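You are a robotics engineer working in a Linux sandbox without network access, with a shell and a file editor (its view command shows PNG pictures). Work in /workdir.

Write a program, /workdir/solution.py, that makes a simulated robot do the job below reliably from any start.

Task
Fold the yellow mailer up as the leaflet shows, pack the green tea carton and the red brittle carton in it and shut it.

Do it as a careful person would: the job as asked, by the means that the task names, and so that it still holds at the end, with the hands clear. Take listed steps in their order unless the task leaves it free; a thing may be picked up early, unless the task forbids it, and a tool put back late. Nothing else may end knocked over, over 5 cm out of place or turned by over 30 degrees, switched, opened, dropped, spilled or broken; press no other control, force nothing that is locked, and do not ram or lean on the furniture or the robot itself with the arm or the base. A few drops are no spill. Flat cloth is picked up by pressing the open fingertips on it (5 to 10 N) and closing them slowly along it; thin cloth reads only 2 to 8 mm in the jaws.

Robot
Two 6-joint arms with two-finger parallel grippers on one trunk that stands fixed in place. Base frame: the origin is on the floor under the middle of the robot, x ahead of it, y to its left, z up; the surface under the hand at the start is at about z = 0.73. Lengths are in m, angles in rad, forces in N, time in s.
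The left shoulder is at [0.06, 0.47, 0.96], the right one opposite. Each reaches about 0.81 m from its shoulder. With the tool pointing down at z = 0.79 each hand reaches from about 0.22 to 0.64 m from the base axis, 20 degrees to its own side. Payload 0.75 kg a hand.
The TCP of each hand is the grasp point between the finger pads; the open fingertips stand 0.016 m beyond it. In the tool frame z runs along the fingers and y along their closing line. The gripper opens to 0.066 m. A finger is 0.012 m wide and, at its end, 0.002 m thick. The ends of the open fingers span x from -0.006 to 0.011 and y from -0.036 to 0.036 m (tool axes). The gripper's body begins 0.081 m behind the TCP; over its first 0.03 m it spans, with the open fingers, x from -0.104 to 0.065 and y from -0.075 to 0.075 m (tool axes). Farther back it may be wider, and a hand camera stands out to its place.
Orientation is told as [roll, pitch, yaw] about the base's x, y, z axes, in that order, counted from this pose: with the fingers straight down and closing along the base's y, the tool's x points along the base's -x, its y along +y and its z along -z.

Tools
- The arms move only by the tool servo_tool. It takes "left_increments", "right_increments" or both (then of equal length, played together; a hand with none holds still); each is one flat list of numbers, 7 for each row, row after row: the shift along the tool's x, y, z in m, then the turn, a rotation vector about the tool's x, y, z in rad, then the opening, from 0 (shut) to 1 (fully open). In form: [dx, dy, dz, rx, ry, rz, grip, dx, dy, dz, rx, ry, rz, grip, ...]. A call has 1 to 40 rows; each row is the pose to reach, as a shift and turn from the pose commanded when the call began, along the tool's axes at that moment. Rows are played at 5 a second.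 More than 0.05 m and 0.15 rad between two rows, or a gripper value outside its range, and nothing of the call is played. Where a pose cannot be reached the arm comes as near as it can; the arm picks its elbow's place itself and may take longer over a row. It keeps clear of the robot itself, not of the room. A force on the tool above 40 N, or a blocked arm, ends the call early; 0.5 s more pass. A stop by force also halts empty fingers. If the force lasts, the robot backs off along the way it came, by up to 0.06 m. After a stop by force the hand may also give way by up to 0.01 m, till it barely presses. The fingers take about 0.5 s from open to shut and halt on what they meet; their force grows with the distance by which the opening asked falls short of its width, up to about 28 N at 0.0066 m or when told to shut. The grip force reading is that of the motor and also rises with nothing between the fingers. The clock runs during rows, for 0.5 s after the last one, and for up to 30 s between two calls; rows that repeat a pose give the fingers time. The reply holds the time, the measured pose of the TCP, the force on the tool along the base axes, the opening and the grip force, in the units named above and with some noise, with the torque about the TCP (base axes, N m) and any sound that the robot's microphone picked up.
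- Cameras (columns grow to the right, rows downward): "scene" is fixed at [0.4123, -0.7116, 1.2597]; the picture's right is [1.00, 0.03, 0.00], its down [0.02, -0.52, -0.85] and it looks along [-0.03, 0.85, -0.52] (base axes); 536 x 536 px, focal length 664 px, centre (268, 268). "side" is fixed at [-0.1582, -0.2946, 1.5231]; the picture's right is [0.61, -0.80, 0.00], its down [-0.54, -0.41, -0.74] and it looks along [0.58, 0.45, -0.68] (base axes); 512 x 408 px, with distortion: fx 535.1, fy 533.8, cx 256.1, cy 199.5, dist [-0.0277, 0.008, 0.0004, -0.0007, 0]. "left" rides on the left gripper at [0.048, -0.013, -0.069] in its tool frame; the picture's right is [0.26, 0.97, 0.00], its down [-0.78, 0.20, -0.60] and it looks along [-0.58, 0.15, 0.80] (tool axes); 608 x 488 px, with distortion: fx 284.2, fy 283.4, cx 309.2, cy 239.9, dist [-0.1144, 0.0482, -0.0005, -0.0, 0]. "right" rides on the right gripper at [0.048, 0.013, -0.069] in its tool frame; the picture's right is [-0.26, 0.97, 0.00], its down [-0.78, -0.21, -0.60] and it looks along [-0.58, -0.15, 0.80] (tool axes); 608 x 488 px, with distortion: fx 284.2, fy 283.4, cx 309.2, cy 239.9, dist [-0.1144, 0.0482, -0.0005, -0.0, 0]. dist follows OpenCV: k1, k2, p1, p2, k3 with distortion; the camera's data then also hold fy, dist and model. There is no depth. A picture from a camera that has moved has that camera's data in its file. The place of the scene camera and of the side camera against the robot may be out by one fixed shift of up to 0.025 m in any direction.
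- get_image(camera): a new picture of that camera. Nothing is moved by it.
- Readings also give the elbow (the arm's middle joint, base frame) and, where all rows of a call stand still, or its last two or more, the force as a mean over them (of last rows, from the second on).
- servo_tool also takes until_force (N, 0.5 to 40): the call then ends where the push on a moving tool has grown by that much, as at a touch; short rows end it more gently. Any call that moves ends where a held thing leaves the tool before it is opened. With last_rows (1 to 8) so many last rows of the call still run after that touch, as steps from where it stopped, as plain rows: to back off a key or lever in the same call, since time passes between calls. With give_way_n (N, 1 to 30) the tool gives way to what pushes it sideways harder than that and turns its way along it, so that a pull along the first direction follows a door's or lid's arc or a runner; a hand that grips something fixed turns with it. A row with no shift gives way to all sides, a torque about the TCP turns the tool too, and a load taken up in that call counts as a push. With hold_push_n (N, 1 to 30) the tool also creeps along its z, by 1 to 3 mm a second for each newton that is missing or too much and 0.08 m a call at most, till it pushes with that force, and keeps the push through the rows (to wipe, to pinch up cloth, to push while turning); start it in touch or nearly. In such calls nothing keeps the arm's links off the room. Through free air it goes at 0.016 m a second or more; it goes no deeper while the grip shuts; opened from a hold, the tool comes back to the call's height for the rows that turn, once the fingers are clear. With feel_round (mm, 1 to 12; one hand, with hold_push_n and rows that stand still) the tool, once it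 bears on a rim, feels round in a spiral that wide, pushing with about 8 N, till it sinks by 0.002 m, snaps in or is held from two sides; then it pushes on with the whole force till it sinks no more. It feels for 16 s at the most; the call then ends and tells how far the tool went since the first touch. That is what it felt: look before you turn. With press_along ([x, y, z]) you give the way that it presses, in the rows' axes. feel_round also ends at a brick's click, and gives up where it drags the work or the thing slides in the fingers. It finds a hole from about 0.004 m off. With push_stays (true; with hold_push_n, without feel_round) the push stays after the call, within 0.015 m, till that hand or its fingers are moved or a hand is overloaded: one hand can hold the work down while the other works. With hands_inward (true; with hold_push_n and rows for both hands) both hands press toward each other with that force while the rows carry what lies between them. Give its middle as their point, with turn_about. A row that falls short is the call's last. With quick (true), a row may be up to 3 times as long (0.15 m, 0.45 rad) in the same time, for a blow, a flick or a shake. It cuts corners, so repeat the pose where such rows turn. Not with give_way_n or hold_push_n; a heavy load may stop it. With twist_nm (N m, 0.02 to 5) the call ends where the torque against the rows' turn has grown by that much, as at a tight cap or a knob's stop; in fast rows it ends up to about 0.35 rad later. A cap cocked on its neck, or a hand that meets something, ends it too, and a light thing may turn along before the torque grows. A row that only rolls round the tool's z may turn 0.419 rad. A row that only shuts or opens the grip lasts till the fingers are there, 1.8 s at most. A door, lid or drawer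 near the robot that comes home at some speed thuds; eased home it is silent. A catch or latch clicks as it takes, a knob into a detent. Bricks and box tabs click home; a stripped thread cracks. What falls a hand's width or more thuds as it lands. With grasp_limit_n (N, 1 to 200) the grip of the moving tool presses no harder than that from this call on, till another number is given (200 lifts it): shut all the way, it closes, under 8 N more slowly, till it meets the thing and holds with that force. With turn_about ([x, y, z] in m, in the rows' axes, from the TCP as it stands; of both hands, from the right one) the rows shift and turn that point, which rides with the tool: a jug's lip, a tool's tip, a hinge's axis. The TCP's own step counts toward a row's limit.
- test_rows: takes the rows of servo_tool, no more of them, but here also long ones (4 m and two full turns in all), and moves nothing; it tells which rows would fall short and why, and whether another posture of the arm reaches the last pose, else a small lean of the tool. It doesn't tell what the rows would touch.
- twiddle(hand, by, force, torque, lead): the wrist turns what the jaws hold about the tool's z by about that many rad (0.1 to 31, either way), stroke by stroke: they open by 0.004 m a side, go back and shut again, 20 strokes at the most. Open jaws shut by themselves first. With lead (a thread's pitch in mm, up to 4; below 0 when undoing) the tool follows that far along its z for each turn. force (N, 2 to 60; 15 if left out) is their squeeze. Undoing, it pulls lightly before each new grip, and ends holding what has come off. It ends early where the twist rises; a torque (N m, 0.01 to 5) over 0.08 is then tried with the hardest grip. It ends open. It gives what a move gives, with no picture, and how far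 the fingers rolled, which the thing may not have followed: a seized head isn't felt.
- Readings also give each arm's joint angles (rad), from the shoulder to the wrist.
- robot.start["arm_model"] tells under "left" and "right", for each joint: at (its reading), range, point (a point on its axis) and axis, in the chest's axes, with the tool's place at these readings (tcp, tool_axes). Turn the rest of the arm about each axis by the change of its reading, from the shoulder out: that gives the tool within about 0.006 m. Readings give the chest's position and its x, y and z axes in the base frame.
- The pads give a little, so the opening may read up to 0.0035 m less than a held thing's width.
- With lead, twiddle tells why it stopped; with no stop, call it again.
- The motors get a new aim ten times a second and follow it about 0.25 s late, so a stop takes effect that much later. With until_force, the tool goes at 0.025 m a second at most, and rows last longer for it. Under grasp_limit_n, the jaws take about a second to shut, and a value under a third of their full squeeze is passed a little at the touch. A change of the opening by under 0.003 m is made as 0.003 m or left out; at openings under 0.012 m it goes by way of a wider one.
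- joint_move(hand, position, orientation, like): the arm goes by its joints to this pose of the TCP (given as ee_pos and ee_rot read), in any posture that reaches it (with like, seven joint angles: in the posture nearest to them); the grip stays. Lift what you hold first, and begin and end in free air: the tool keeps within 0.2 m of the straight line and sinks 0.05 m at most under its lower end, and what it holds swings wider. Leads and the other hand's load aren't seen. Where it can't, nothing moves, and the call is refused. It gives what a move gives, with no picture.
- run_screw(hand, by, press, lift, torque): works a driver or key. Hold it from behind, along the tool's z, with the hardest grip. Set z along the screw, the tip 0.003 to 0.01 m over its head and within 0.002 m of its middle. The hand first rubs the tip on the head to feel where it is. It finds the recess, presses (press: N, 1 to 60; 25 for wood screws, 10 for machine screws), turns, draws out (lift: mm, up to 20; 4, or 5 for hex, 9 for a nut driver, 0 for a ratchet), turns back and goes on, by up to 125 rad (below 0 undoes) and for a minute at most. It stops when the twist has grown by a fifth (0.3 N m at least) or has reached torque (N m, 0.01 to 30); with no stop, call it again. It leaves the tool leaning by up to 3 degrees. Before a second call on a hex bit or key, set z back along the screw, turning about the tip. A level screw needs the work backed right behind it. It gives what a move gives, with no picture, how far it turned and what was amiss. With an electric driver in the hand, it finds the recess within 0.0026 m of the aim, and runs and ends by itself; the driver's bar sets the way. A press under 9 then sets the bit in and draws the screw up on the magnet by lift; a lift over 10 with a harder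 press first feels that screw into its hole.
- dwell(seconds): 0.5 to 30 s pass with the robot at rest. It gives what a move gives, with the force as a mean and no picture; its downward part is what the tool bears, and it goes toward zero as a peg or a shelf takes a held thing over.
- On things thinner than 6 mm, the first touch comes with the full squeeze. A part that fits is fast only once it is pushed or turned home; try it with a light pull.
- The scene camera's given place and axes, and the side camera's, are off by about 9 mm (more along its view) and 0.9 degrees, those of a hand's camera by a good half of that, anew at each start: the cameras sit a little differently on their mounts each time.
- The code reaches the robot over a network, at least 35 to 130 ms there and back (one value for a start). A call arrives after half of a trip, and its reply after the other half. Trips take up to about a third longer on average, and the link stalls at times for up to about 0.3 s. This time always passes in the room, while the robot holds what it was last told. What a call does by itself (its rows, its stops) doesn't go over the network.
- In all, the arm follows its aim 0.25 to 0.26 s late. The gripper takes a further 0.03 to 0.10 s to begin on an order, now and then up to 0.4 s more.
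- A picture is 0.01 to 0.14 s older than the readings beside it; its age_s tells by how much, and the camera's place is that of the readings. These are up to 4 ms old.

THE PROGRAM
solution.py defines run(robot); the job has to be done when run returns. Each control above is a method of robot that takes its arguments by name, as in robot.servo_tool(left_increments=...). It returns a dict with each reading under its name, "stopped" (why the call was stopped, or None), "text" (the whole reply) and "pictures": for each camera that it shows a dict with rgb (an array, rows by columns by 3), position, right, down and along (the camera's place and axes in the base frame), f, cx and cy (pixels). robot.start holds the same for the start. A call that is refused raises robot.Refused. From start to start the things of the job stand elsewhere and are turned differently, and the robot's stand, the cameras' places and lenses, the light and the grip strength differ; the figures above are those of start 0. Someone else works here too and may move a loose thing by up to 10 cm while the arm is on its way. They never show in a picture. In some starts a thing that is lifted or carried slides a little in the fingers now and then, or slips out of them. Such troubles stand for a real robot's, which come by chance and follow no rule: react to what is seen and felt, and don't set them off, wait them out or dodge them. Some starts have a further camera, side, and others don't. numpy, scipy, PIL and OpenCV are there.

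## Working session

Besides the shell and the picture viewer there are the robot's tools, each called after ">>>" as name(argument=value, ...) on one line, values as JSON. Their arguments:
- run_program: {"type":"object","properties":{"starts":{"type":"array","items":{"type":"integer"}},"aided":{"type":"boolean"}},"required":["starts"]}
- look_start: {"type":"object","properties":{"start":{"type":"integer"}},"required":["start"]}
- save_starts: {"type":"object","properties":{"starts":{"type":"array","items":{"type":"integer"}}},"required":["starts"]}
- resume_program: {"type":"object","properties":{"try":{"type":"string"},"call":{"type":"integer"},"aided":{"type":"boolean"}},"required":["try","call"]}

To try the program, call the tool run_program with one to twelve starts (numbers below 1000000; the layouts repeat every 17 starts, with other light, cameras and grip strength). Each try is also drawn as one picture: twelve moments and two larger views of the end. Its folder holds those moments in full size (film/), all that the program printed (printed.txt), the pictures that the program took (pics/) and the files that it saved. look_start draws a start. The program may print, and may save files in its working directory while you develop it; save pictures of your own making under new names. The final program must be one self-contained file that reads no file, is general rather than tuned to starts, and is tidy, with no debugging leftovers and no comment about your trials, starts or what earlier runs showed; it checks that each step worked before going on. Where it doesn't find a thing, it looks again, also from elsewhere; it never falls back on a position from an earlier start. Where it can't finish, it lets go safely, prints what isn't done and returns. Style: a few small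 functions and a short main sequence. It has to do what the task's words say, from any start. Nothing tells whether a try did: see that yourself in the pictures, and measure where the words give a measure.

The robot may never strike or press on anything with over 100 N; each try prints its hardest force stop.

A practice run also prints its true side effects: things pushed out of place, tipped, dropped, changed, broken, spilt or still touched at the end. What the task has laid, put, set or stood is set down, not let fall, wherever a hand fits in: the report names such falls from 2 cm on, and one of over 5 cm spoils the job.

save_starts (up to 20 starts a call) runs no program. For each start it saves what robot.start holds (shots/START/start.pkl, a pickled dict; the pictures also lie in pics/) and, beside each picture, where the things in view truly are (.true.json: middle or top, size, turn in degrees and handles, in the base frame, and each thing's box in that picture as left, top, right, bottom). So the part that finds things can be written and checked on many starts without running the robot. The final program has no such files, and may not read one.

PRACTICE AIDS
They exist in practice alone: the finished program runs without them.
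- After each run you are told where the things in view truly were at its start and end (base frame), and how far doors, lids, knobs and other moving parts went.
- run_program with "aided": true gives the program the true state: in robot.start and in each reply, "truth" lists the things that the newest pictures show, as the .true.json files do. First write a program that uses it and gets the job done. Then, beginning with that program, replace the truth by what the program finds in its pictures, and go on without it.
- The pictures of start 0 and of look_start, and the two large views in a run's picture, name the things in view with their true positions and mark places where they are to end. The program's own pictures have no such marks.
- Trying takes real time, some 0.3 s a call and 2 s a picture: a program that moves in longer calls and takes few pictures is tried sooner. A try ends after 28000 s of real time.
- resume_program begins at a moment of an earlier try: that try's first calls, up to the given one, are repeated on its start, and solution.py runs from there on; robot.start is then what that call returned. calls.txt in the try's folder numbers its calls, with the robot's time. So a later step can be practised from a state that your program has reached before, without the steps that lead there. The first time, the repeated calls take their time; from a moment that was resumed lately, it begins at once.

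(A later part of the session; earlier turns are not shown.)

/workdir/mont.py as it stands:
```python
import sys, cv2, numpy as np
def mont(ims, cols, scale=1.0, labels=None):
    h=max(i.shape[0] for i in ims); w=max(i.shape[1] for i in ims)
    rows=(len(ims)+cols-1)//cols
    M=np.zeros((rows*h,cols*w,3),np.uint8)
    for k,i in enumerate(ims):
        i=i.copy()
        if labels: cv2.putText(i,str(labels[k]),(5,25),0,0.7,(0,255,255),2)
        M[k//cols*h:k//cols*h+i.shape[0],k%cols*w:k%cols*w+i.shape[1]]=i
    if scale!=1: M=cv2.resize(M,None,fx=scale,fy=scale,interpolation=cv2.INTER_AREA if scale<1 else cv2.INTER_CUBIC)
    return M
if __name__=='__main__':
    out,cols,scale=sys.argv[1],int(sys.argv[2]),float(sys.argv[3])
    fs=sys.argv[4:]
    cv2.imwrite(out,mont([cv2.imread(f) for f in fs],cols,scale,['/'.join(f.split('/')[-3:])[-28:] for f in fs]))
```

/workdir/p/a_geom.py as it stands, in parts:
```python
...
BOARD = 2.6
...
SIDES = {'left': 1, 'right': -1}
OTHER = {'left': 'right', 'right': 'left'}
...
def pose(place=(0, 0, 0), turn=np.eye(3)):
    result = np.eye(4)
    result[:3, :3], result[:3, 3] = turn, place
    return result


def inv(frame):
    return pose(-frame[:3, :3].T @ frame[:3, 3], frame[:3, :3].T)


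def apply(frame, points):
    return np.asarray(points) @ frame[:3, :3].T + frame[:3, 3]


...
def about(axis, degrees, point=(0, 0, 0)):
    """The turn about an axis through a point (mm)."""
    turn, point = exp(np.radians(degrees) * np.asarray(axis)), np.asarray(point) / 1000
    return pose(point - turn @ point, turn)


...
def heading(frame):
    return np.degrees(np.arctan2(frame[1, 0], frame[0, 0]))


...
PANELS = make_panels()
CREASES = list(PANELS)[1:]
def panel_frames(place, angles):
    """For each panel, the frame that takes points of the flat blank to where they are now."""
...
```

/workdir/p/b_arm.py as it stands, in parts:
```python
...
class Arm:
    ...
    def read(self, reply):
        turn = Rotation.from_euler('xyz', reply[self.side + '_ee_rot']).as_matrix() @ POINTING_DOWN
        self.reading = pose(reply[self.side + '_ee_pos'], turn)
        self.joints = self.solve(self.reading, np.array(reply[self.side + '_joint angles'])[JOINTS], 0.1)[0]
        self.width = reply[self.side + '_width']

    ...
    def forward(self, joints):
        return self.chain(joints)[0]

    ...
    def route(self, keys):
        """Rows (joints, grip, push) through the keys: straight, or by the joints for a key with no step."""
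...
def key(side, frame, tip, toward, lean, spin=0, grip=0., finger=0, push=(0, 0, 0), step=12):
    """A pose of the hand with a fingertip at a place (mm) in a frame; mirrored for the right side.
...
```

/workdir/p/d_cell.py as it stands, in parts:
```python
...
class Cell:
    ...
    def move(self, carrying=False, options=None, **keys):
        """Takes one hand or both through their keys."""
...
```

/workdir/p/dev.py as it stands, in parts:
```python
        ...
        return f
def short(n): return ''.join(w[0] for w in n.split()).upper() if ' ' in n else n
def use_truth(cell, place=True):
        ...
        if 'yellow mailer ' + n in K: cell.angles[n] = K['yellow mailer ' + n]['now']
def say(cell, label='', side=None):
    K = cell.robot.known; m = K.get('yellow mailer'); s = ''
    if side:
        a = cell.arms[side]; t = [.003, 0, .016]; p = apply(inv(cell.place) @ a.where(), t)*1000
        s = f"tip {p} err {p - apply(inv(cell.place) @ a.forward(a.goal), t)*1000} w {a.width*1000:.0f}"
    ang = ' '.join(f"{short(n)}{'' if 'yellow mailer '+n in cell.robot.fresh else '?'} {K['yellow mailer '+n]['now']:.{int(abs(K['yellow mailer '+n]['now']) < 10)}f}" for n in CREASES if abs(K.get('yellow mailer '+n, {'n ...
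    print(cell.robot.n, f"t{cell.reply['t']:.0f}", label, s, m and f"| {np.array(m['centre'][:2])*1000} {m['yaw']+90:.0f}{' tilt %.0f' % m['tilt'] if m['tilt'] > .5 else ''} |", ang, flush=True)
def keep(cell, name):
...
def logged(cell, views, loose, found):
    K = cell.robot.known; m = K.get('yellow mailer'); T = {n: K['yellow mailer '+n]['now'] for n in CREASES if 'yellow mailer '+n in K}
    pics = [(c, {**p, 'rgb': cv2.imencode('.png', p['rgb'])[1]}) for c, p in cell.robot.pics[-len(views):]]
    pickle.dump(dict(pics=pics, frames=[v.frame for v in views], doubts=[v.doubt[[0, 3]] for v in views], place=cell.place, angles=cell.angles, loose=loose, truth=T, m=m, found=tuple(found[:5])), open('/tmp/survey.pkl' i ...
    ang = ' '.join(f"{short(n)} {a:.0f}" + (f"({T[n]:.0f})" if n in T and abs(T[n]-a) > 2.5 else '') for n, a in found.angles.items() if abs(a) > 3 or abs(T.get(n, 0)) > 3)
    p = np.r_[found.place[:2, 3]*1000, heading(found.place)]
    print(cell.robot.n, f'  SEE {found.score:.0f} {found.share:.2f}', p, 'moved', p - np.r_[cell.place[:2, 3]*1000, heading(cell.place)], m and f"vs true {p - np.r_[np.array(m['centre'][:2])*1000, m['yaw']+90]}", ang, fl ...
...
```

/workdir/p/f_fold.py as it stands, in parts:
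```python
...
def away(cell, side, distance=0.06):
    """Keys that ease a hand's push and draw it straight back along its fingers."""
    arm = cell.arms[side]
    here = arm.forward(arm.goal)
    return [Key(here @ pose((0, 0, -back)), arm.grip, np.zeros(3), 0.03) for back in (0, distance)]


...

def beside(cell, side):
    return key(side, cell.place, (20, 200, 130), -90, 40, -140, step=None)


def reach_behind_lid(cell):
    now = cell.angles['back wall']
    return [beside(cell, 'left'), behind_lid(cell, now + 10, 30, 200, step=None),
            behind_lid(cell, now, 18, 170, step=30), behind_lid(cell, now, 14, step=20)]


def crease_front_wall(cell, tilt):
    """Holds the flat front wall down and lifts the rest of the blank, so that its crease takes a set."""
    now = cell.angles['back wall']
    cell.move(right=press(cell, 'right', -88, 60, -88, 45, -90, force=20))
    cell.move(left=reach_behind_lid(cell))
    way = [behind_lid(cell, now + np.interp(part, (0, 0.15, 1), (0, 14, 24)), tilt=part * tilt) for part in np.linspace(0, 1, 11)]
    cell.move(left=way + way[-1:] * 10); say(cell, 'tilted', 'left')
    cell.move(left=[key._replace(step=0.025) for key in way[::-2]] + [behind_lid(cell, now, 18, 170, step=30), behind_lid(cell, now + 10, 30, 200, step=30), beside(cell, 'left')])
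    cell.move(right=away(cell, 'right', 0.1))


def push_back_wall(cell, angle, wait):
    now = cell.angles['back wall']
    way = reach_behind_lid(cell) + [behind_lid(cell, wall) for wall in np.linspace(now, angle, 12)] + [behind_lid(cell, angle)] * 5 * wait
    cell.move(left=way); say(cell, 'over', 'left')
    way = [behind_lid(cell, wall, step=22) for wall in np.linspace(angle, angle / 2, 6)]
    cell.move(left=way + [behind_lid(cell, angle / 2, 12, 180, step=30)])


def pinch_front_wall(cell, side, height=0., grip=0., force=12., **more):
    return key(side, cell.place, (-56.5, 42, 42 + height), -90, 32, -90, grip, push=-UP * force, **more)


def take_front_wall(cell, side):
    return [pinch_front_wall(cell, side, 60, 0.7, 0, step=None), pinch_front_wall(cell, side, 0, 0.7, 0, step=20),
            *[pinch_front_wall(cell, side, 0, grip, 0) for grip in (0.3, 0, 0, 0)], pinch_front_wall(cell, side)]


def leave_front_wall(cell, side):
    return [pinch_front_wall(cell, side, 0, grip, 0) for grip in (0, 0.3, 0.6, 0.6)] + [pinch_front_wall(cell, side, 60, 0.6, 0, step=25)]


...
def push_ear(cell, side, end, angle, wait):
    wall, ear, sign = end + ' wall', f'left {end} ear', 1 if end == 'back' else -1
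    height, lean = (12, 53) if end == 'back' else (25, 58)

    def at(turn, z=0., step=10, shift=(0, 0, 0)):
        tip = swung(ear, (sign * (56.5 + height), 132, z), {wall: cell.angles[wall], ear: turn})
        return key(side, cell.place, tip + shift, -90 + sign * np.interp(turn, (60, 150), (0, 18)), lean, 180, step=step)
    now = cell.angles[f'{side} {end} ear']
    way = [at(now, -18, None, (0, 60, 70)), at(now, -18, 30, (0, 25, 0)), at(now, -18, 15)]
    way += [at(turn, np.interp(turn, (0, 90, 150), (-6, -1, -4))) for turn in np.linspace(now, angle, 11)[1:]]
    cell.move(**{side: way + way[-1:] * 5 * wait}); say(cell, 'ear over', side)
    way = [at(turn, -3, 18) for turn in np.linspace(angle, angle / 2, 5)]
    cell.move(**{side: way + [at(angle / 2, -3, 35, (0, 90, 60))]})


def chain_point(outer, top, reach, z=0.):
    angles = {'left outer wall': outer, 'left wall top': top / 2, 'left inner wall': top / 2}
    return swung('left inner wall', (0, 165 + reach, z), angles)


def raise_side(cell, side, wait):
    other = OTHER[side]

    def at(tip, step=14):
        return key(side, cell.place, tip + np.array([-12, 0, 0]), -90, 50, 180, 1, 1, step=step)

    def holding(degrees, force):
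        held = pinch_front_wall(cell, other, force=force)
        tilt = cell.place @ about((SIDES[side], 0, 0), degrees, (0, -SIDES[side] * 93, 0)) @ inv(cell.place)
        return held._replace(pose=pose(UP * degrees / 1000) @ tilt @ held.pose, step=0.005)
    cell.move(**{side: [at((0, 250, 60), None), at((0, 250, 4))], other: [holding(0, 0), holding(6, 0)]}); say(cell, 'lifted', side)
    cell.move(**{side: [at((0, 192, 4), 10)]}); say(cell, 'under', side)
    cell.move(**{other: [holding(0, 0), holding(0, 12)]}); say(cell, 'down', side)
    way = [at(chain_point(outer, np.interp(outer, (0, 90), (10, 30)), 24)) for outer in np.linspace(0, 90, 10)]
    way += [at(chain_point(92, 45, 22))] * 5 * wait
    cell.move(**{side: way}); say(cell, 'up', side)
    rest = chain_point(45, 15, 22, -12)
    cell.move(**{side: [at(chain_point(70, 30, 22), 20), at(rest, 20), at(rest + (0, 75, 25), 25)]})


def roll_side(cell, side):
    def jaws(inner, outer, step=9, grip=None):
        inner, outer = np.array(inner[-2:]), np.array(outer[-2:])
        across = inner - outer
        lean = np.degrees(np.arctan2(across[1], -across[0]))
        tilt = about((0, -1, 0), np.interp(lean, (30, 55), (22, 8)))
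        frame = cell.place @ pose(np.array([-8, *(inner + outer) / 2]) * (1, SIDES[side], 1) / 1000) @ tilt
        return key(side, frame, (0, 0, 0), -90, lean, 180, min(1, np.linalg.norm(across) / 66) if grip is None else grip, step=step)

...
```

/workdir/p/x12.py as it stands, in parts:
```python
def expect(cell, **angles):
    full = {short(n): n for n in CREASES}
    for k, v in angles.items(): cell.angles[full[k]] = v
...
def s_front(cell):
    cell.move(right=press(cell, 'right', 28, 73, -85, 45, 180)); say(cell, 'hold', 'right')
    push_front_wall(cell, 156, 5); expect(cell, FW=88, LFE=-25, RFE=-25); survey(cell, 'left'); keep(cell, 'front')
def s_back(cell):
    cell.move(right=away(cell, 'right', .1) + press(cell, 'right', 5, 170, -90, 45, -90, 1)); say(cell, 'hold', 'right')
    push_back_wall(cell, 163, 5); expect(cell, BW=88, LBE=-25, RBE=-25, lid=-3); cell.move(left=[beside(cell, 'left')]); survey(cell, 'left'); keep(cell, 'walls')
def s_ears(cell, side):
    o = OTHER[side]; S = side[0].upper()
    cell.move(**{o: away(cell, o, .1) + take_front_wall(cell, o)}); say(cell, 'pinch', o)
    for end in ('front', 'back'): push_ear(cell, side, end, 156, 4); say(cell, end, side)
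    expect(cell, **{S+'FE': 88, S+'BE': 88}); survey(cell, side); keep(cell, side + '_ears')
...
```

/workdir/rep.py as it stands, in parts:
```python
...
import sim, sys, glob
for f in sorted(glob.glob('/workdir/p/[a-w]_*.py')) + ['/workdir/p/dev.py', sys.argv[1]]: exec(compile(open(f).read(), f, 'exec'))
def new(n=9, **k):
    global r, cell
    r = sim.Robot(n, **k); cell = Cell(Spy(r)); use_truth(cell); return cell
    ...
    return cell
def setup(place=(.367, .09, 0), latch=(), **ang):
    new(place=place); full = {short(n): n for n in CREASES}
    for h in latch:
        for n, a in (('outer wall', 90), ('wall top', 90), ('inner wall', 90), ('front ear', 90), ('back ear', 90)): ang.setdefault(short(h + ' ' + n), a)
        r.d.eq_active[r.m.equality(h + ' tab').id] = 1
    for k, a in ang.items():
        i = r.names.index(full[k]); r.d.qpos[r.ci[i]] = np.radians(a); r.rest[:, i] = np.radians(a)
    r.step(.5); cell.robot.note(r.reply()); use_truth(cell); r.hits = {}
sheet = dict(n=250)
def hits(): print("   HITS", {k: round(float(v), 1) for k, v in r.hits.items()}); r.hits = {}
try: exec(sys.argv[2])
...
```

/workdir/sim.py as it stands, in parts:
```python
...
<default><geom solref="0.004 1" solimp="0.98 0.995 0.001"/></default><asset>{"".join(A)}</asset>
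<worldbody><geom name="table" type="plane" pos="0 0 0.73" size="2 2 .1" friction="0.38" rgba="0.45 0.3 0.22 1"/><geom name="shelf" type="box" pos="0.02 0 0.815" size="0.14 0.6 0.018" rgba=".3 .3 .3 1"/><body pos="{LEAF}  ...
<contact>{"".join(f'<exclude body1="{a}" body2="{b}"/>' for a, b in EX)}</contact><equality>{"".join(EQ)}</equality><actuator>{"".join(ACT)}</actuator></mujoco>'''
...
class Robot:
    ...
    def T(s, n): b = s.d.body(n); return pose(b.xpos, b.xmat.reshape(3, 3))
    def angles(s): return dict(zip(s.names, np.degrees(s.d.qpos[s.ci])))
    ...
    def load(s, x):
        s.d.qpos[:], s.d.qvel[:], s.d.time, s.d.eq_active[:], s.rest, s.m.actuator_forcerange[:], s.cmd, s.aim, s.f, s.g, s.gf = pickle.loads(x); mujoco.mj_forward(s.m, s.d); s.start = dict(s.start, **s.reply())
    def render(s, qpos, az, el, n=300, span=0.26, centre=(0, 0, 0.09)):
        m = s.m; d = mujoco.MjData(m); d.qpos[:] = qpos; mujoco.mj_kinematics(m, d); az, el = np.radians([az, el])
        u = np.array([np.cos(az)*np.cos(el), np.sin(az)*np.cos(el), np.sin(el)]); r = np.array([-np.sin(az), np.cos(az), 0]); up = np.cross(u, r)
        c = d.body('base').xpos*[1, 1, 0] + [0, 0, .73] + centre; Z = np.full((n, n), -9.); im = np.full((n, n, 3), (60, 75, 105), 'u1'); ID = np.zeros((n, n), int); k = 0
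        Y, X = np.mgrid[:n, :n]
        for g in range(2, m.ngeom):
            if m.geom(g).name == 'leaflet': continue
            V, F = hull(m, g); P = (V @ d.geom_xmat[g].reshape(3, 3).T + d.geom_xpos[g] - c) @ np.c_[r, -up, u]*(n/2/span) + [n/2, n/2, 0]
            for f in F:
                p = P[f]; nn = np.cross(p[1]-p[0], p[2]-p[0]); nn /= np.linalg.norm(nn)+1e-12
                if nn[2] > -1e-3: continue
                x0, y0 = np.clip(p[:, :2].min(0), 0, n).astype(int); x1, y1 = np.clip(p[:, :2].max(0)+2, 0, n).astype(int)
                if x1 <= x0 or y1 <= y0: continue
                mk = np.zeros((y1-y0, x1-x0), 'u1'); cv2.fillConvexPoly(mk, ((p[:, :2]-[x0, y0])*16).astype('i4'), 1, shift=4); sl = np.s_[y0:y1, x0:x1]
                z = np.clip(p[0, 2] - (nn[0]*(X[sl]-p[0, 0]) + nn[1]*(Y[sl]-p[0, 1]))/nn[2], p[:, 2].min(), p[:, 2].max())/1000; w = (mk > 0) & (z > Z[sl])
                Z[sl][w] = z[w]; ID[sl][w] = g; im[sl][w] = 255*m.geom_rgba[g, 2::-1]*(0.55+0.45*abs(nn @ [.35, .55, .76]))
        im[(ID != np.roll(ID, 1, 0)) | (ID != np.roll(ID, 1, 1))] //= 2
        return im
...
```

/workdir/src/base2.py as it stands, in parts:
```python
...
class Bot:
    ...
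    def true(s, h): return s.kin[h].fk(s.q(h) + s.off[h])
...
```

```bash
cd /workdir && python3 - <<'E'
s=open('p/f_fold.py').read()
a=s.index("def push_back_wall"); b=s.index("def pinch_front_wall")
s=s[:a]+'''def push_back_wall(cell, angle, lean_back, wait):
    """Takes the lid by its edge and bends the back wall far over with it, and the lid itself backward."""
    def at(wall, lid, grip=0., y=66, step=10):
        frame = cell.place @ panel_frames(np.eye(4), {'back wall': wall, 'lid': lid})['lid']
        return key('left', frame, (152 + (y - 66) * 0.36, y, BOARD / 2), -110, 90, 180, grip, step=step)
    now = np.array([cell.angles['back wall'], cell.angles['lid']])
    over, rest = np.array([angle, -lean_back]), np.array([90, -lean_back / 2])
    way = [beside(cell, 'left'), at(*now, 1, 170, None), at(*now, 1, step=20)] + [at(*now, grip) for grip in (0.6, 0.3, 0, 0, 0)]
    way += [at(*angles) for angles in np.linspace(now, over, 12)[1:]] + [at(*over)] * 5 * wait
    cell.move(left=way); say(cell, 'over', 'left')
    way = [at(*angles, step=16) for angles in np.linspace(over, rest, 6)] + [at(*rest, grip) for grip in (0.4, 0.8, 0.8)]
    cell.move(left=way + [at(*rest, 0.8, 170, 25), beside(cell, 'left')])


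'''+s[b:]
open('p/f_fold.py','w').write(s)
s=open('p/dev.py').read()
s=s.replace("""for n in CREASES if abs(K.get('yellow mailer '+n, {'now': 0})['now']) > 0.45)""","""for n in CREASES if 'yellow mailer '+n in K and abs(K['yellow mailer '+n]['now'] - SAID.get(n, 0)) > 1.9 and not SAID.update({n: K['yellow mailer '+n]['now']}))""").replace("def say(","SAID = {}\ndef say(")
s=s.replace("""s = f"tip {p} err {p - apply(inv(cell.place) @ a.forward(a.goal), t)*1000} w {a.width*1000:.0f}\"""","""s = f"err {I(p - apply(inv(cell.place) @ a.forward(a.goal), t)*1000)} w{a.width*1000:.0f}\"""")
s=s.replace("""f"| {np.array(m['centre'][:2])*1000} {m""","""f"| {I(np.array(m['centre'][:2])*1000)} {m""").replace("def short(","def I(v): return ','.join(str(round(x)) for x in v)\ndef short(")
s=s.replace("""for n, a in found.angles.items() if abs(a) > 3 or abs(T.get(n, 0)) > 3)""","""for n, a in found.angles.items() if abs(T.get(n, a) - a) > 3.5 or abs(a - cell.angles[n]) > 3.5)""")
s=s.replace("""p, 'moved', p - np.r_[cell.place[:2, 3]*1000, heading(cell.place)], m and f"vs true {p - np.r_[np.array(m['centre'][:2])*1000, m['yaw']+90]}\"""","""I(p), 'moved', I(p - np.r_[cell.place[:2, 3]*1000, heading(cell.place)]), m and f"vs {I(p - np.r_[np.array(m['centre'][:2])*1000, m['yaw']+90])}\"""")
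open('p/dev.py','w').write(s)
s=open('rep.py').read()
s=s.replace("""def hits(): print("   HITS", {k: round(float(v), 1) for k, v in r.hits.items()}); r.hits = {}""","""def hits(every=False):
    H = {}
    for k, v in r.hits.items():
        k = '/'.join(short(n) if n in PANELS else n.replace('left ', 'l.').replace('right ', 'r.').replace('finger-1', 'f').replace('finger1', 'f') for n in k.split('/')); H[k] = max(H.get(k, 0), v)
    if H: print("   HITS", ' '.join(f'{k} {v:.0f}' for k, v in H.items()))
    r.hits = {}""")
open('rep.py','w').write(s)
s=open('p/x12.py').read()
s=s.replace("push_back_wall(cell, 163, 5); expect(cell, BW=88, LBE=-25, RBE=-25, lid=-3); cell.move(left=[beside(cell, 'left')]);","push_back_wall(cell, 158, 58, 5); expect(cell, BW=88, LBE=-10, RBE=-10, lid=-26);").replace("LFE=-25, RFE=-25","LFE=-10, RFE=-10")
open('p/x12.py','w').write(s)
E
time python3 rep.py p/x12.py "load('front'); r.film(1); s_back(cell); hits(); save('walls'); sheet.update(k=12, views=[(-150,35),(-90,5)], n=200)"
```

```text
1 t60 hold err 1,0,4 w66 | 379,117 2 | FW 88 BW 45 lid -2.2 LLW 14 RLW 14
   HITS base/r.f 9 RIW/r.f 9Traceback (most recent call last):
  File "/workdir/rep.py", line 27, in <module>
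    try: exec(sys.argv[2])
         ~~~~^^^^^^^^^^^^^
  File "<string>", line 1, in <module>
  File "p/x12.py", line 16, in s_back
    push_back_wall(cell, 158, 58, 5); expect(cell, BW=88, LBE=-10, RBE=-10, lid=-26); survey(cell, 'left'); keep(cell, 'walls')
    ~~~~~~~~~~~~~~^^^^^^^^^^^^^^^^^^
  File "/workdir/p/f_fold.py", line 139, in push_back_wall
    cell.move(left=way); say(cell, 'over', 'left')
    ~~~~~~~~~^^^^^^^^^^
  File "/workdir/p/d_cell.py", line 24, in move
    routes = {side: self.arms[side].route(way) for side, way in keys.items()}
                    ~~~~~~~~~~~~~~~~~~~~~^^^^^
  File "/workdir/p/b_arm.py", line 96, in route
    raise Trouble(f'the {self.side} hand cannot reach {key.pose[:3, 3].round(3)}')
Trouble: the left hand cannot reach [0.4 0.2 0.8]

real	0m2.627s
user	0m2.321s
sys	0m0.149s
```

```bash
cd /workdir && cat >> p/dev.py <<'E'
def margin(cell, side, keys):
    "smallest joint margin along the keys, or None"
    arm = cell.arms[side]
    try: rows = arm.route([keys[0]._replace(step=None)] + keys[1:]); n = len(arm.route([keys[0]._replace(step=None)]))
    except Trouble: return None
    J = np.array([r[0] for r in rows[n-1:]]); m = np.minimum(J - arm.limits[0], arm.limits[1] - J).min(0)
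    return f'{m.min():.2f}j{m.argmin()}'
E
python3 rep.py p/x12.py "
load('front'); print(cell.arms['left'].limits.round(2).tolist())
for x in (.38,.41):
  cell.place = on_table(x,.12,0)
  for spin in (180,0):
    for tw in (-100,-110,-120,-130,-140):
      def at(wall, lid, y=66): return key('left', cell.place @ panel_frames(np.eye(4), {'back wall': wall, 'lid': lid})['lid'], (152, y, 1.3), tw, 90, spin)
      print(x, spin, tw, [margin(cell,'left',[at(*a)]) for a in ((45,0,170),(45,0),(100,-30),(130,-45),(158,-58),(90,-29),(90,-29,170))])
"
```

```text
[[-3.03, -1.8, 0.05, -3.03, -1.81, -3.03], [3.03, 1.2, 3.09, 3.03, 2.18, 3.03]]
0.38 180 -100 ['0.17j1', '0.16j1', '0.41j1', '0.32j5', '0.38j1', '0.36j1', '0.37j1']
0.38 180 -110 ['0.18j1', '0.16j1', '0.48j1', '0.44j5', '0.51j1', '0.41j1', '0.43j1']
0.38 180 -120 ['0.17j1', '0.14j1', '0.53j1', '0.60j5', '0.05j5', '0.44j1', '0.47j1']
0.38 180 -130 ['0.15j1', '0.10j1', '0.57j1', '0.71j1', '0.20j5', '0.46j1', '0.50j1']
0.38 180 -140 ['0.11j1', '0.03j1', '0.58j1', '0.75j1', '0.46j5', '0.45j1', '0.51j1']
0.38 0 -100 ['0.17j1', '0.16j1', '0.39j1', '0.42j1', '0.36j1', '0.35j1', '0.36j1']
0.38 0 -110 ['0.18j1', '0.16j1', '0.47j1', '0.53j1', '0.49j1', '0.41j1', '0.42j1']
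0.38 0 -120 ['0.18j1', '0.15j1', '0.52j1', '0.62j1', '0.61j1', '0.44j1', '0.46j1']
0.38 0 -130 ['0.16j1', '0.11j1', '0.56j1', '0.70j1', '0.71j1', '0.46j1', '0.49j1']
0.38 0 -140 ['0.12j1', '0.04j1', '0.58j1', '0.75j1', '0.79j1', '0.46j1', '0.51j1']
0.41 180 -100 ['0.10j1', '0.09j1', '0.36j1', '0.40j1', '0.36j1', '0.31j1', '0.32j1']
0.41 180 -110 ['0.09j1', '0.08j1', '0.42j1', '0.50j1', '0.04j5', '0.35j1', '0.36j1']
0.41 180 -120 ['0.07j1', '0.04j1', '0.47j1', '0.59j1', '0.14j5', '0.37j1', '0.40j1']
0.41 180 -130 ['0.02j1', None, '0.49j1', '0.65j1', '0.30j5', '0.38j1', '0.42j1']
0.41 180 -140 [None, None, '0.50j1', '0.69j1', '0.57j5', '0.37j1', '0.43j1']
0.41 0 -100 ['0.10j1', '0.09j1', '0.35j1', '0.38j1', '0.34j1', '0.30j1', '0.31j1']
0.41 0 -110 ['0.10j1', '0.08j1', '0.41j1', '0.49j1', '0.46j1', '0.34j1', '0.36j1']
0.41 0 -120 ['0.08j1', '0.04j1', '0.46j1', '0.57j1', '0.57j1', '0.37j1', '0.40j1']
0.41 0 -130 ['0.03j1', None, '0.49j1', '0.64j1', '0.67j1', '0.38j1', '0.42j1']
0.41 0 -140 [None, None, '0.50j1', '0.68j1', '0.74j1', '0.37j1', '0.43j1']
```

```bash
cd /workdir && sed -i 's/(152 + (y - 66) \* 0.36, y, BOARD \/ 2), -110, 90, 180, grip/(160 + (y - 66) * 0.4, y, BOARD \/ 2), -120, 90, 0, grip/' p/f_fold.py && time python3 rep.py p/x12.py "load('front'); r.film(1); s_back(cell); hits(); save('walls'); sheet.update(k=12, views=[(-150,35),(-90,5)], n=200)"
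```

```text
1 t60 hold err 1,0,4 w66 | 379,117 2 | FW 88 BW 45 lid -2.2 LLW 14 RLW 14
4 t83 over err -1,0,7 w2 | 374,119 4 | BW 146 lid -45 LBE -7.6 LLW 1.9 RBE -7.4 RWT -2.0 RIW 2.1
10   SEE 94 0.53 374,118,4 moved -5,3,2 vs 0,-3,0 BW 84 lid -21 LFE -25(-1) LBE -5(-1) RFE -20(-1) RBE -8(-1)
   HITS base/r.f 9 RIW/r.f 17 lid/l.f 32 LLW/l.f 1
real	0m11.554s
user	0m12.939s
sys	0m0.170s
```

```bash
cd /workdir && sed -i 's/push_back_wall(cell, 158, 58, 5)/push_back_wall(cell, 165, 64, 5)/; s/LFE=-10, RFE=-10/LFE=-5, RFE=-5/;s/LBE=-10, RBE=-10/LBE=-5, RBE=-5/' p/x12.py && time python3 rep.py p/x12.py "load('creased'); r.film(2); s_front(cell); s_back(cell); hits(); save('walls'); s_ears(cell,'left'); hits(); save('ears'); s_raise(cell,'left'); hits(); save('raised'); s_roll(cell,'left'); hits(); save('left'); s_ears(cell,'right'); hits(); save('rears'); s_raise(cell,'right'); hits(); save('rraised'); s_roll(cell,'right'); hits(); save('both'); sheet.update(k=18, views=[(-150,35),(-90,5)], n=200)"
```

```text
1 t38 hold err 0,-1,1 w-2 | 375,116 2 | FW 17 BW 45 lid -2.2 LLW 14 RLW 14
3 t51 over err -3,-6,7 w66 | 378,115 2 | FW 148 LFE -8.4 RFE -7.5
8   SEE 135 0.68 378,114,2 moved 4,0,0 vs 0,-1,0 
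9 t60 hold err 1,0,4 w66 | 379,117 2 | FW 88 LFE -1.1 RFE -1.1
12 t83 over err 1,-2,11 w2 | 374,119 4 | BW 150 lid -47 LBE -13 LLW 1.9 RBE -12 RWT -2.1 RIW 2.2
18   SEE 121 0.59 374,120,4 moved -4,6,2 vs 0,0,0 BW 84 RBE -1 RLW 16
   HITS base/r.f 13 FW/l.f 12 RIW/r.f 15 lid/l.f 32 LLW/l.f 1
19 t98 pinch err -1,-1,-1 w2 | 373,120 4 | BW 85 lid -23 LBE -1.7 LLW 12 RBE -1.2
21 t109 ear over err 5,4,0 w-2 | 374,119 4 | BW 78 LFE 150 LLW 40
22 t112 front err 0,0,0 w-2 | 374,119 4 | BW 86 LFE 89 LLW 19
24 t123 ear over err 0,1,0 w-2 | 374,119 4 | BW 88 LBE 153
25 t125 back err 0,0,0 w-2 | 374,119 3 | BW 85 LFE 86 LBE 91
29   SEE 137 0.60 374,118,4 moved 0,-2,-1 vs 0,0,0 LLW 19
   HITS RIW/r.f 9 FW/r.f 29 LFE/l.f 3 l.block/LLW 3 LBE/l.f 2
30 t127 lifted err 0,0,0 w66 | 372,115 5 tilt 6 | FW 86
31 t129 under err 0,1,0 w66 | 374,113 4 tilt 5 | LOW 5.9 LWT 3.9 LIW 3.5
32 t131 down err 0,0,0 w66 | 375,116 3 | FW 89
33 t138 up err 2,0,1 w66 | 378,114 2 | LFE 89 LOW 85 LWT 33 LIW 22
38   SEE 104 0.57 379,115,2 moved 5,-4,-2 vs 0,0,0 LFE 89 LOW 48(45) LWT 8(14)
   HITS FW/r.f 26 LIW/l.f 2
39 t145 upright err 1,1,1 w66 | 379,114 1 | LWT 31
40 t150 down err 3,-1,3 w19 | 381,114 1 | FW 87 LOW 88 LWT 85 LIW 83
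   click left
41 t152 squeeze err 3,0,4 w8 | 381,114 1 | LWT 90 LIW 91
42 t153 open err 1,0,1 w26 | 382,114 1 | 
43 t155 out err 0,0,0 w26 | 381,114 1 | 
47   SEE 98 0.58 381,116,1 moved 2,1,0 vs 0,2,0 
   HITS FW/r.f 30 LIW/l.f 29 LOW/l.f 29
48 t162 pinch err -1,0,1 w2 | 382,114 1 | 
50 t175 ear over err 52,-25,13 w-2 | 428,141 19 tilt 9 | FW 91 LIW 87 RFE 25 ROW -36 RWT 27 RIW 45 RLW 11
51 t177 front err 0,0,0 w-2 | 410,122 7 tilt 9 | LWT 98 LIW 80 RFE 12 ROW -17 RWT 9.4 RIW 21
53 t188 ear over err 45,-46,-12 w-2 | 410,143 12 | LWT 93 LIW 86 ROW 0.1 RWT -1.3 RIW 5.9
54 t191 back err 0,0,0 w-2 | 399,129 5 tilt 3 | FW 89 LIW 84 RWT 7.1 RIW 19
58   SEE 42 0.41 398,128,5 moved 17,12,4 vs -1,-1,0 FW 85(89) LOW 87 LWT 89(95) RFE 88(11) RBE 88(-1) RWT 0(7) RIW 0(19)
   HITS FW/r.f 47 FW/l.f 35 RFE/r.f 16 LWT/l.f 26 LIW/l.f 16 r.block/RLW 0 r.rail/RIW 32 RIW/r.f 0 red brittle carton/r.rail 19 ROW/r.f 8
59 t193 lifted err 5,3,14 w65 | 398,123 5 tilt 8 | FW 86
60 t195 under err 12,-1,14 w65 | 398,123 5 tilt 8 | 
61 t196 down err 12,-1,14 w65 | 400,124 6 tilt 1 | LIW 87 ROW 2.8 RWT 22 RIW 26
62 t204 up err 0,0,0 w66 | 400,124 7 tilt 1 | FW 88 LWT 95 LIW 84 RWT 26 RIW 23
67   SEE 54 0.47 400,122,7 moved 1,-5,2 vs 0,-1,0 RFE 88(11) RBE 88(-1) ROW 58(2) RWT 6(25) RIW 6(23)
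   HITS FW/l.f 27 LWT/l.f 10 LIW/l.f 1 red brittle carton/r.f 19 RIW/r.f 2
68 t210 upright err 29,-28,3 w66 | 413,137 11 | RWT 62 RIW 52
69 t214 down err 44,-28,33 w20 | 418,143 14 | RFE 10 ROW 0.0 RWT 51 RIW 64
70 t216 squeeze err 43,-30,33 w8 | 417,143 14 | RWT 47 RIW 68
71 t217 open err 40,-23,31 w28 | 416,141 13 | RWT 35 RIW 82
72 t219 out err -1,1,0 w26 | 408,132 8 tilt 4 | FW 91 RWT 32 RIW 41
76   SEE 16 0.36 407,133,8 moved 7,10,1 vs -1,0,0 lid -19(-23) RFE 88(12) RBE 88(-1) ROW 89(-1) RWT 90(32) RIW 90(41)
   HITS FW/l.f 36 LWT/l.f 24 LIW/l.f 6 RIW/r.f 42
real	0m48.271s
user	0m56.517s
sys	0m0.633s
```

```bash
cd /workdir && python3 - <<'E'
s=open('p/x12.py').read()
s=s.replace("""    cell.move(**{o: away(cell, o, .1) + take_front_wall(cell, o)}); say(cell, 'pinch', o)
""","""    if side == 'right': cell.move(right=leave_front_wall(cell, 'right') + [beside(cell, 'right')])
    cell.move(**{o: away(cell, o, .1) + take_front_wall(cell, o)}); say(cell, 'pinch', o)
""").replace("push_ear(cell, side, end, 156, 4); say(cell, end, side)","push_ear(cell, side, end, 156, 4); say(cell, end, side); 'hits' in globals() and hits()")
open('p/x12.py','w').write(s)
E
time python3 rep.py p/x12.py "load('left'); r.film(2); s_ears(cell,'right'); hits(); save('rears'); s_raise(cell,'right'); hits(); save('rraised'); s_roll(cell,'right'); hits(); save('both'); sheet.update(k=12, views=[(-150,35),(-90,5)], n=240)"
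```

```text
2 t166 pinch err 0,0,1 w2 | 382,114 1 | FW 90 BW 86 lid -22 LFE 89 LBE 89 LOW 89 LWT 90 LIW 89 LLW 19 RLW 14
4 t177 ear over err 9,-6,-1 w-2 | 384,116 2 | BW 81 lid -28 RFE 148 RLW 36
5 t180 front err 0,0,0 w-2 | 384,116 2 | BW 85 lid -23 RFE 87 RLW 16
   HITS FW/r.f 16 FW/l.f 28 RFE/r.f 2 r.block/RLW 3
7 t191 ear over err 1,-1,0 w-2 | 384,116 2 | BW 89 RBE 154
8 t193 back err 0,0,0 w-2 | 384,116 2 | BW 85 RFE 85 RBE 91
   HITS FW/l.f 29 red brittle carton/r.rail 21 RBE/r.f 2 RFE/r.f 4
12   SEE 109 0.56 383,116,2 moved 2,0,1 vs 0,0,0 LIW 85(89) RFE 83 RLW 11(16)
13 t195 lifted err 6,3,14 w65 | 383,119 2 tilt 5 | FW 87
14 t197 under err 5,6,12 w65 | 386,124 4 tilt 5 | ROW 41 RWT -42 RIW -46
15 t199 down err 1,10,12 w65 | 386,118 3 | FW 89 ROW 58 RWT -44 RIW -54
16 t206 up err 4,1,3 w66 | 395,124 5 | FW 87 RFE 90 ROW 91 RWT 62 RIW -38
21   SEE 73 0.51 391,120,5 moved 7,4,2 vs 0,-1,0 LWT 95(91) LIW 84(89) RFE 82(87) ROW 44(50) RWT 4(34) RIW 4(-62)
   HITS FW/l.f 32 LWT/l.f 5 red brittle carton/r.f 36 RIW/r.f 36
22 t213 upright err 3,-3,0 w66 | 389,119 5 | ROW 83 RWT 34 RIW -62
23 t217 down err 20,5,43 w21 | 386,121 7 tilt 2 | FW 91 RBE 93 ROW 91 RWT 99 RIW -92
24 t219 squeeze err 21,2,47 w9 | 389,121 6 tilt 2 | RBE 95 RWT 95
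25 t220 open err 23,10,46 w27 | 388,121 6 tilt 1 | RBE 91 RWT 98 RIW -88
26 t222 out err 1,-1,-1 w26 | 389,119 5 tilt 3 | ROW 79 RWT 65 RIW -57
30   SEE 66 0.47 387,119,6 moved -4,-1,1 vs -2,-1,1 FW 89 lid -19(-22) LWT 97(91) LIW 84(89) RFE 81(89) ROW 93(79) RWT 90(65) RIW 90(-57) RLW 18
   HITS FW/l.f 31 RIW/r.f 33 ROW/r.f 26 r.cam/RIW 50
real	0m17.960s
user	0m21.435s
sys	0m0.299s
```

```bash
cd /workdir && python3 - <<'E'
import json,glob
for n in range(17):
    T={}
    for f in sorted(glob.glob(f'shots/{n}/pics/*.true.json')):
        d=json.load(open(f))
        for t in (d if isinstance(d,list) else d.get('things',[])): T[t['name']]=t
    s=''
    for k,t in T.items():
        if k.startswith('yellow'): continue
        c=t.get('centre') or t.get('top') or t.get('middle')
        if n==0: print(k, t.get('size'))
        s+=f" {k.split()[0][:3]}{k.split()[-1][:3]}({c[0]*100:.0f},{c[1]*100:.0f},{t.get('yaw',0):.0f})"
    print(n,s)
E
```

```text
green tea carton [0.105, 0.044, 0.019]
red brittle carton [0.11, 0.042, 0.017]
0  grecar(30,49,93) redcar(42,-20,137)
1  grecar(54,33,161) redcar(56,-12,147) banmug(39,-32,-174)
2  grecar(32,51,-63) redcar(52,-14,7)
3  grecar(51,45,78) redcar(41,-18,84)
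4  grecar(41,50,140) redcar(46,-15,-22)
5  grecar(24,52,169) redcar(30,-12,178)
6  grecar(31,52,59) redcar(35,-15,157)
7  grecar(46,46,60) redcar(38,-19,-31)
8  grecar(44,43,14) redcar(32,-20,170)
9  grecar(44,51,117) redcar(40,-18,43)
10  grecar(42,48,-19) redcar(53,-11,18) banmug(39,-32,-174) gremat(38,-72,-90) smapot(52,-44,-180) bancup(28,-42,177) cuptra(34,-37,-90) tealea(67,-70,-90) braspo(49,-32,-90)
11  grecar(40,47,-153) redcar(46,-10,91)
12  grecar(37,46,-3) redcar(38,-19,64)
13  grecar(43,42,180) redcar(32,-18,-143)
14  grecar(48,45,92) redcar(44,-11,25)
15  grecar(34,45,115) redcar(55,-12,117) gremat(38,-72,-90) banmug(39,-32,-174) smapot(52,-44,-180) bancup(28,-42,177) tealea(67,-70,-90) cuptra(34,-37,-90)
16  grecar(36,51,146) redcar(37,-18,-123)
```

```bash
cd /workdir && python3 - <<'E'
import cv2,glob,numpy as np
from mont import mont
ims=[cv2.imread(glob.glob(f'shots/{n}/pics/*scene.png')[0])[130:520] for n in range(17)]
cv2.imwrite('v/a.png', mont([cv2.resize(i,None,fx=.5,fy=.5,interpolation=cv2.INTER_AREA) for i in ims],6,1,[str(n) for n in range(17)]))
E
```

```text
(no output)
```

View /workdir/v/a.png

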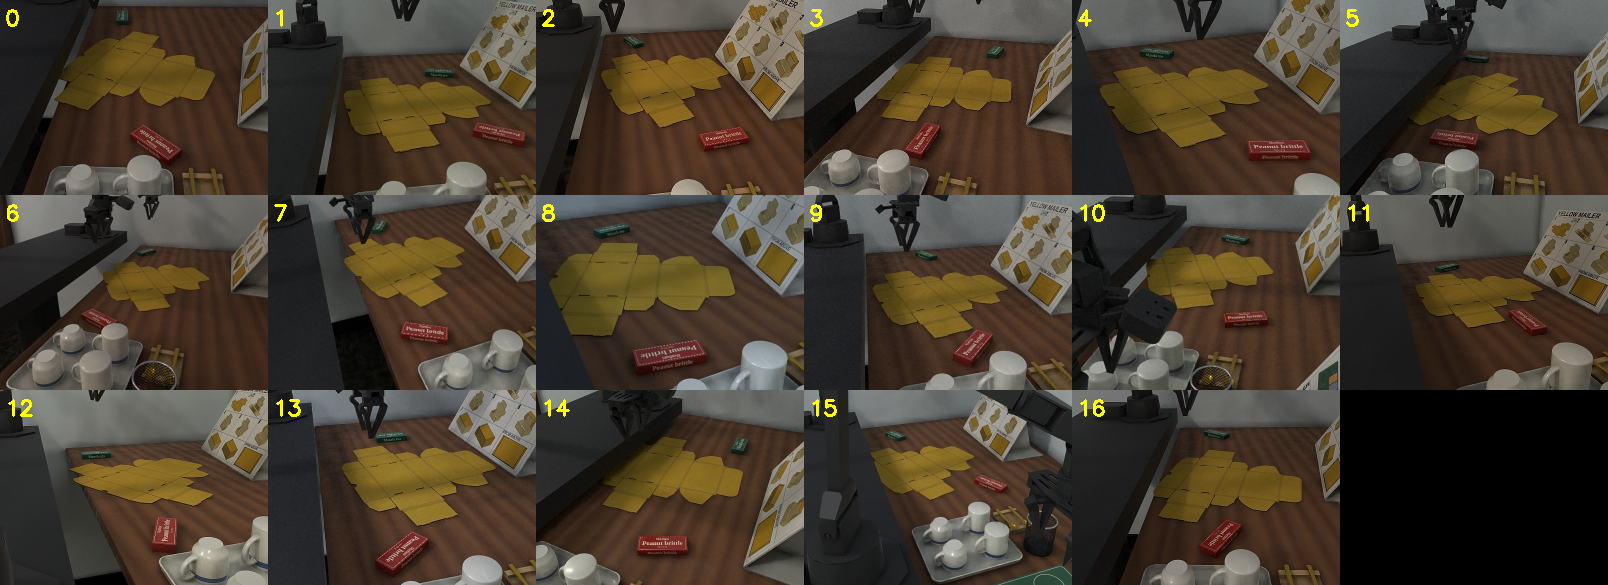

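```bash
cd /workdir && python3 - <<'E'
s=open('sim.py').read()
s=s.replace('''</body></body>{"".join(W)}</worldbody>''','''</body></body><body><geom name="tray" type="box" pos="0.4 -0.32 0.74" size="0.22 0.11 0.012" rgba=".5 .5 .5 1"/><geom name="mugs" type="box" pos="0.38 -0.3 0.775" size="0.12 0.065 0.05" rgba=".5 .5 .5 1"/></body>{"".join(W)}</worldbody>''')
s=s.replace("if m.geom(g).name == 'leaflet': continue","if m.geom(g).name in ('leaflet', 'tray', 'mugs'): continue")
open('sim.py','w').write(s)
s=open('rep.py').read()
s=s.replace("def setup(","""def put(name, x, y, yaw, z=0):
    r.d.joint(name).qpos[:] = [x, y, .74+z, np.cos(np.radians(yaw/2)), 0, 0, np.sin(np.radians(yaw/2))]; r.d.joint(name).qvel[:] = 0
def park(): put('red brittle carton', .56, -.13, 0); put('green tea carton', .4, .56, 0)
def setup(""").replace("new(place=place); full","new(place=place); park(); full")
open('rep.py','w').write(s)
s=open('p/f_fold.py').read()
s=s.replace("height, lean = (12, 53) if end == 'back' else (25, 58)","height, lean, spin = (12, 53, 180) if end == 'back' else (25, 58, 0)").replace("(0, 18)), lean, 180, step=step)","(0, 18)), lean, spin, step=step)")
open('p/f_fold.py','w').write(s)
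E
time python3 rep.py p/x12.py "load('left'); park(); r.film(2); s_ears(cell,'right'); hits(); save('rears'); s_raise(cell,'right'); hits(); save('rraised'); s_roll(cell,'right'); hits(); save('both'); sheet.update(k=12, views=[(-150,35),(-90,5)], n=240)"
```

```text
2 t166 pinch err 0,0,1 w2 | 382,114 1 | FW 90 BW 86 lid -22 LFE 89 LBE 89 LOW 89 LWT 90 LIW 89 LLW 19 RLW 14
4 t182 ear over err 6,-4,-1 w-2 | 383,114 2 | RFE 151
5 t185 front err 0,0,0 w-2 | 383,114 1 | RFE 89
   HITS FW/r.f 16 FW/l.f 28 RFE/r.f 2
7 t200 ear over err 1,-2,-1 w-2 | 384,116 2 | RBE 152
8 t202 back err 0,0,0 w-2 | 384,116 3 | FW 88 RFE 87 RBE 90
   HITS FW/l.f 29 mugs/r.block 221 RBE/r.f 2 RFE/r.f 4
12   SEE 109 0.56 384,116,2 moved 2,0,1 vs 0,0,0 LWT 91 LIW 85(89) RFE 84 RLW 10(14)
13 t204 lifted err 4,15,17 w66 | 381,116 1 tilt 5 | 
14 t206 under err 0,-1,0 w66 | 381,116 1 tilt 5 | ROW 3.0 RWT 1.9
15 t208 down err 0,0,0 w66 | 383,115 2 | FW 91 ROW 7.7 RWT 5.1 RIW 4.6
16 t215 up err 4,-2,2 w66 | 385,114 2 | RFE 90 ROW 91 RWT 28 RIW 18
21   SEE 104 0.61 386,112,2 moved 2,-4,-1 vs 0,-1,0 FW 91 LWT 96(90) LIW 84(89) RFE 85(89) RWT 9(13) RIW 10 RLW 10(14)
   HITS FW/l.f 29 mugs/r.rail 72 LWT/l.f 2 RIW/r.f 2
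22 t222 upright err 2,-1,1 w66 | 387,113 2 | ROW 82 RWT 31 RIW 24
23 t226 down err 5,2,5 w19 | 387,113 3 | ROW 88 RWT 85 RIW 83
   click right
24 t228 squeeze err 5,0,6 w8 | 387,113 3 | FW 89 RWT 90 RIW 91
25 t229 open err 2,1,2 w26 | 387,113 2 | 
26 t231 out err 0,0,0 w26 | 387,113 2 | 
30   SEE 132 0.62 387,111,3 moved 1,-1,1 vs 0,-2,0 FW 86(90) LWT 98(90) LIW 82(89) RFE 81(89) RWT 94(90)
   HITS FW/l.f 30 RIW/r.f 28 ROW/r.f 30
real	0m16.130s
user	0m19.156s
sys	0m0.215s
```

```bash
cd /workdir && python3 - <<'E'
s=open('p/f_fold.py').read()
s=s.replace("height, lean, spin = (12, 53, 180) if end == 'back' else (25, 58, 0)","height, lean = (12, 53) if end == 'back' else (25, 58)").replace("(0, 18)), lean, spin, step=step)","(0, 18)), lean, step=step)")
s=s.replace("""def beside(cell, side):
    return key(side, cell.place, (20, 200, 130), -90, 40, -140, step=None)""","""def beside(cell, side, spin=0):
    return key(side, cell.place, (0, 180, 130), -90, 40, spin, step=None)""").replace("[beside(cell, 'left'), behind_lid","[beside(cell, 'left', -140), behind_lid").replace("step=30), beside(cell, 'left')])\n    cell.move(right","step=30), beside(cell, 'left', -140)])\n    cell.move(right")
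a=s.index("def raise_side"); b=s.index("    way = [at(chain_point(outer, np.interp")
s=s[:a]+'''def raise_side(cell, side, wait):
    other, sign = OTHER[side], SIDES[side]

    def at(tip, step=14):
        return key(side, cell.place, tip + np.array([-12, 0, 0]), -90, 50, 0, 1, 1, step=step)

    def holding(degrees, aside, force=0):
        held = pinch_front_wall(cell, other, force=force)
        change = pose((0, -sign * aside / 1000, degrees / 1000)) @ about((sign, 0, 0), degrees, (0, -sign * 93, 0))
        return held._replace(pose=cell.place @ change @ inv(cell.place) @ held.pose, step=0.007)
    cell.move(**{other: [holding(0, 0), holding(6, 0), holding(6, 40)], side: [at((0, 208, 70), None)]})
    cell.move(**{side: [at((0, 208, 4)), at((0, 192, 4), 10)]}); say(cell, 'lifted', side)
    cell.move(**{other: [holding(6, 0), holding(0, 0), holding(0, 0, 12)]}); say(cell, 'down', side)
'''+s[b:]
s=s.replace("-90, lean, 180, min(1, np","-90, lean, 0, min(1, np")
open('p/f_fold.py','w').write(s)
E
time python3 rep.py p/x12.py "load('walls'); park(); r.film(2); s_ears(cell,'left'); hits(); save('ears'); s_raise(cell,'left'); hits(); save('raised'); s_roll(cell,'left'); hits(); save('left'); s_ears(cell,'right'); hits(); save('rears'); s_raise(cell,'right'); hits(); save('rraised'); s_roll(cell,'right'); hits(); save('both'); sheet.update(k=18, views=[(-150,35),(-90,5)], n=200)"
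```

```text
1 t98 pinch err -1,-1,-1 w2 | 373,120 4 | FW 90 BW 85 lid -23 LLW 12 RLW 14
3 t114 ear over err 3,2,0 w-2 | 374,120 4 | LFE 152
4 t117 front err 0,0,0 w-2 | 374,120 4 | LFE 90
   HITS RIW/r.f 9 FW/r.f 29 shelf/l.block 119 LFE/l.f 2
6 t128 ear over err 0,2,-1 w-2 | 374,119 4 | LBE 155
7 t130 back err 0,0,0 w-2 | 373,119 4 | LFE 87 LBE 92
   HITS FW/r.f 29 LBE/l.f 2 LFE/l.f 6
11   SEE 118 0.59 374,119,4 moved 0,-1,0 vs 0,0,0 
13 t135 lifted err 0,0,0 w66 | 373,76 6 tilt 6 | FW 86
14 t137 down err 0,0,0 w66 | 377,115 2 | LOW 6.4 LWT 5.1 LIW 4.8
15 t145 up err 2,0,1 w66 | 380,113 2 | LOW 81 LWT 37 LIW 26
20   SEE 95 0.58 380,113,2 moved 7,-6,-2 vs 0,0,0 FW 84(87) LOW 48(43) LWT 8(16)
   HITS FW/r.f 29 LIW/l.f 2
21 t151 upright err 1,1,1 w66 | 381,114 2 | LOW 84 LWT 30 LIW 23
22 t155 down err 4,-1,3 w19 | 382,113 1 | LBE 89 LOW 88 LWT 85 LIW 82
   click left
23 t157 squeeze err 5,0,4 w8 | 382,113 1 | LFE 89 LWT 91 LIW 90
24 t158 open err 2,-1,2 w26 | 382,113 2 | 
25 t159 out err 0,0,0 w26 | 381,114 2 | 
29   SEE 61 0.52 381,114,2 moved 1,0,0 vs 0,0,0 
   HITS FW/r.f 31 LIW/l.f 28 LOW/l.f 29 FW/l.f 12Traceback (most recent call last):
  File "/workdir/rep.py", line 30, in <module>
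    try: exec(sys.argv[2])
         ~~~~^^^^^^^^^^^^^
  File "<string>", line 1, in <module>
  File "p/x12.py", line 19, in s_ears
    if side == 'right': cell.move(right=leave_front_wall(cell, 'right') + [beside(cell, 'right')])
                        ~~~~~~~~~^^^^^^^^^^^^^^^^^^^^^^^^^^^^^^^^^^^^^^^^^^^^^^^^^^^^^^^^^^^^^^^^^
  File "/workdir/p/d_cell.py", line 24, in move
    routes = {side: self.arms[side].route(way) for side, way in keys.items()}
                    ~~~~~~~~~~~~~~~~~~~~~^^^^^
  File "/workdir/p/b_arm.py", line 88, in route
    way = [joints, self.posture(key.pose)]
                   ~~~~~~~~~~~~^^^^^^^^^^
  File "/workdir/p/b_arm.py", line 77, in posture
    raise Trouble(f'the {self.side} hand cannot reach {target[:3, 3].round(3)}')
Trouble: the right hand cannot reach [ 0.4 -0.1  0.9]

real	0m16.775s
user	0m20.177s
sys	0m0.192s
```

```bash
cd /workdir && python3 rep.py p/x12.py "
load('left'); cell.place = on_table(.385,.12,0)
for side in SIDES:
  arm = cell.arms[side]
  for tip, lean in (((0,180,130),40),((-56,42,42),32),((-8,90,20),10),((0,130,12),55)):
    out=[]
    for spin in (0,45,90,135,180,-135,-90,-45):
      try: out.append(f'{spin}:' + I(arm.posture(key(side, cell.place, tip, -90, lean, spin).pose)[3:]*57.3))
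      except Trouble: out.append(f'{spin}:X')
    print(side, tip, ' '.join(out))
"
```

```text
left (0, 180, 130) 0:53,53,149 45:53,53,103 90:53,53,58 135:53,54,14 180:53,54,-31 -135:53,54,-75 -90:53,53,-120 -45:53,53,-166
left (-56, 42, 42) 0:68,27,155 45:68,28,109 90:68,28,64 135:67,28,20 180:67,28,-24 -135:66,28,-68 -90:67,28,-113 -45:67,28,-159
left (-8, 90, 20) 0:15,34,-156 45:15,34,158 90:15,34,113 135:15,35,68 180:14,35,23 -135:14,35,-21 -90:14,35,-66 -45:14,34,-111
left (0, 130, 12) 0:86,55,111 45:86,55,66 90:85,55,21 135:85,55,-24 180:85,55,-68 -135:85,55,-113 -90:85,54,-158 -45:86,54,156
right (0, 180, 130) 0:X 45:54,38,135 90:54,38,90 135:54,38,45 180:53,38,1 -135:53,38,-44 -90:53,38,-88 -45:53,38,-134
right (-56, 42, 42) 0:31,32,-145 45:32,32,170 90:32,32,124 135:32,32,79 180:31,33,35 -135:31,33,-10 -90:31,33,-54 -45:31,32,-99
right (-8, 90, 20) 0:6,59,-127 45:7,59,-172 90:7,59,142 135:7,60,97 180:7,60,52 -135:6,61,8 -90:6,60,-37 -45:6,60,-82
right (0, 130, 12) 0:102,39,131 45:-78,-39,-94 90:102,39,41 135:101,39,-3 180:101,39,-48 -135:101,39,-92 -90:101,39,-138 -45:X
```

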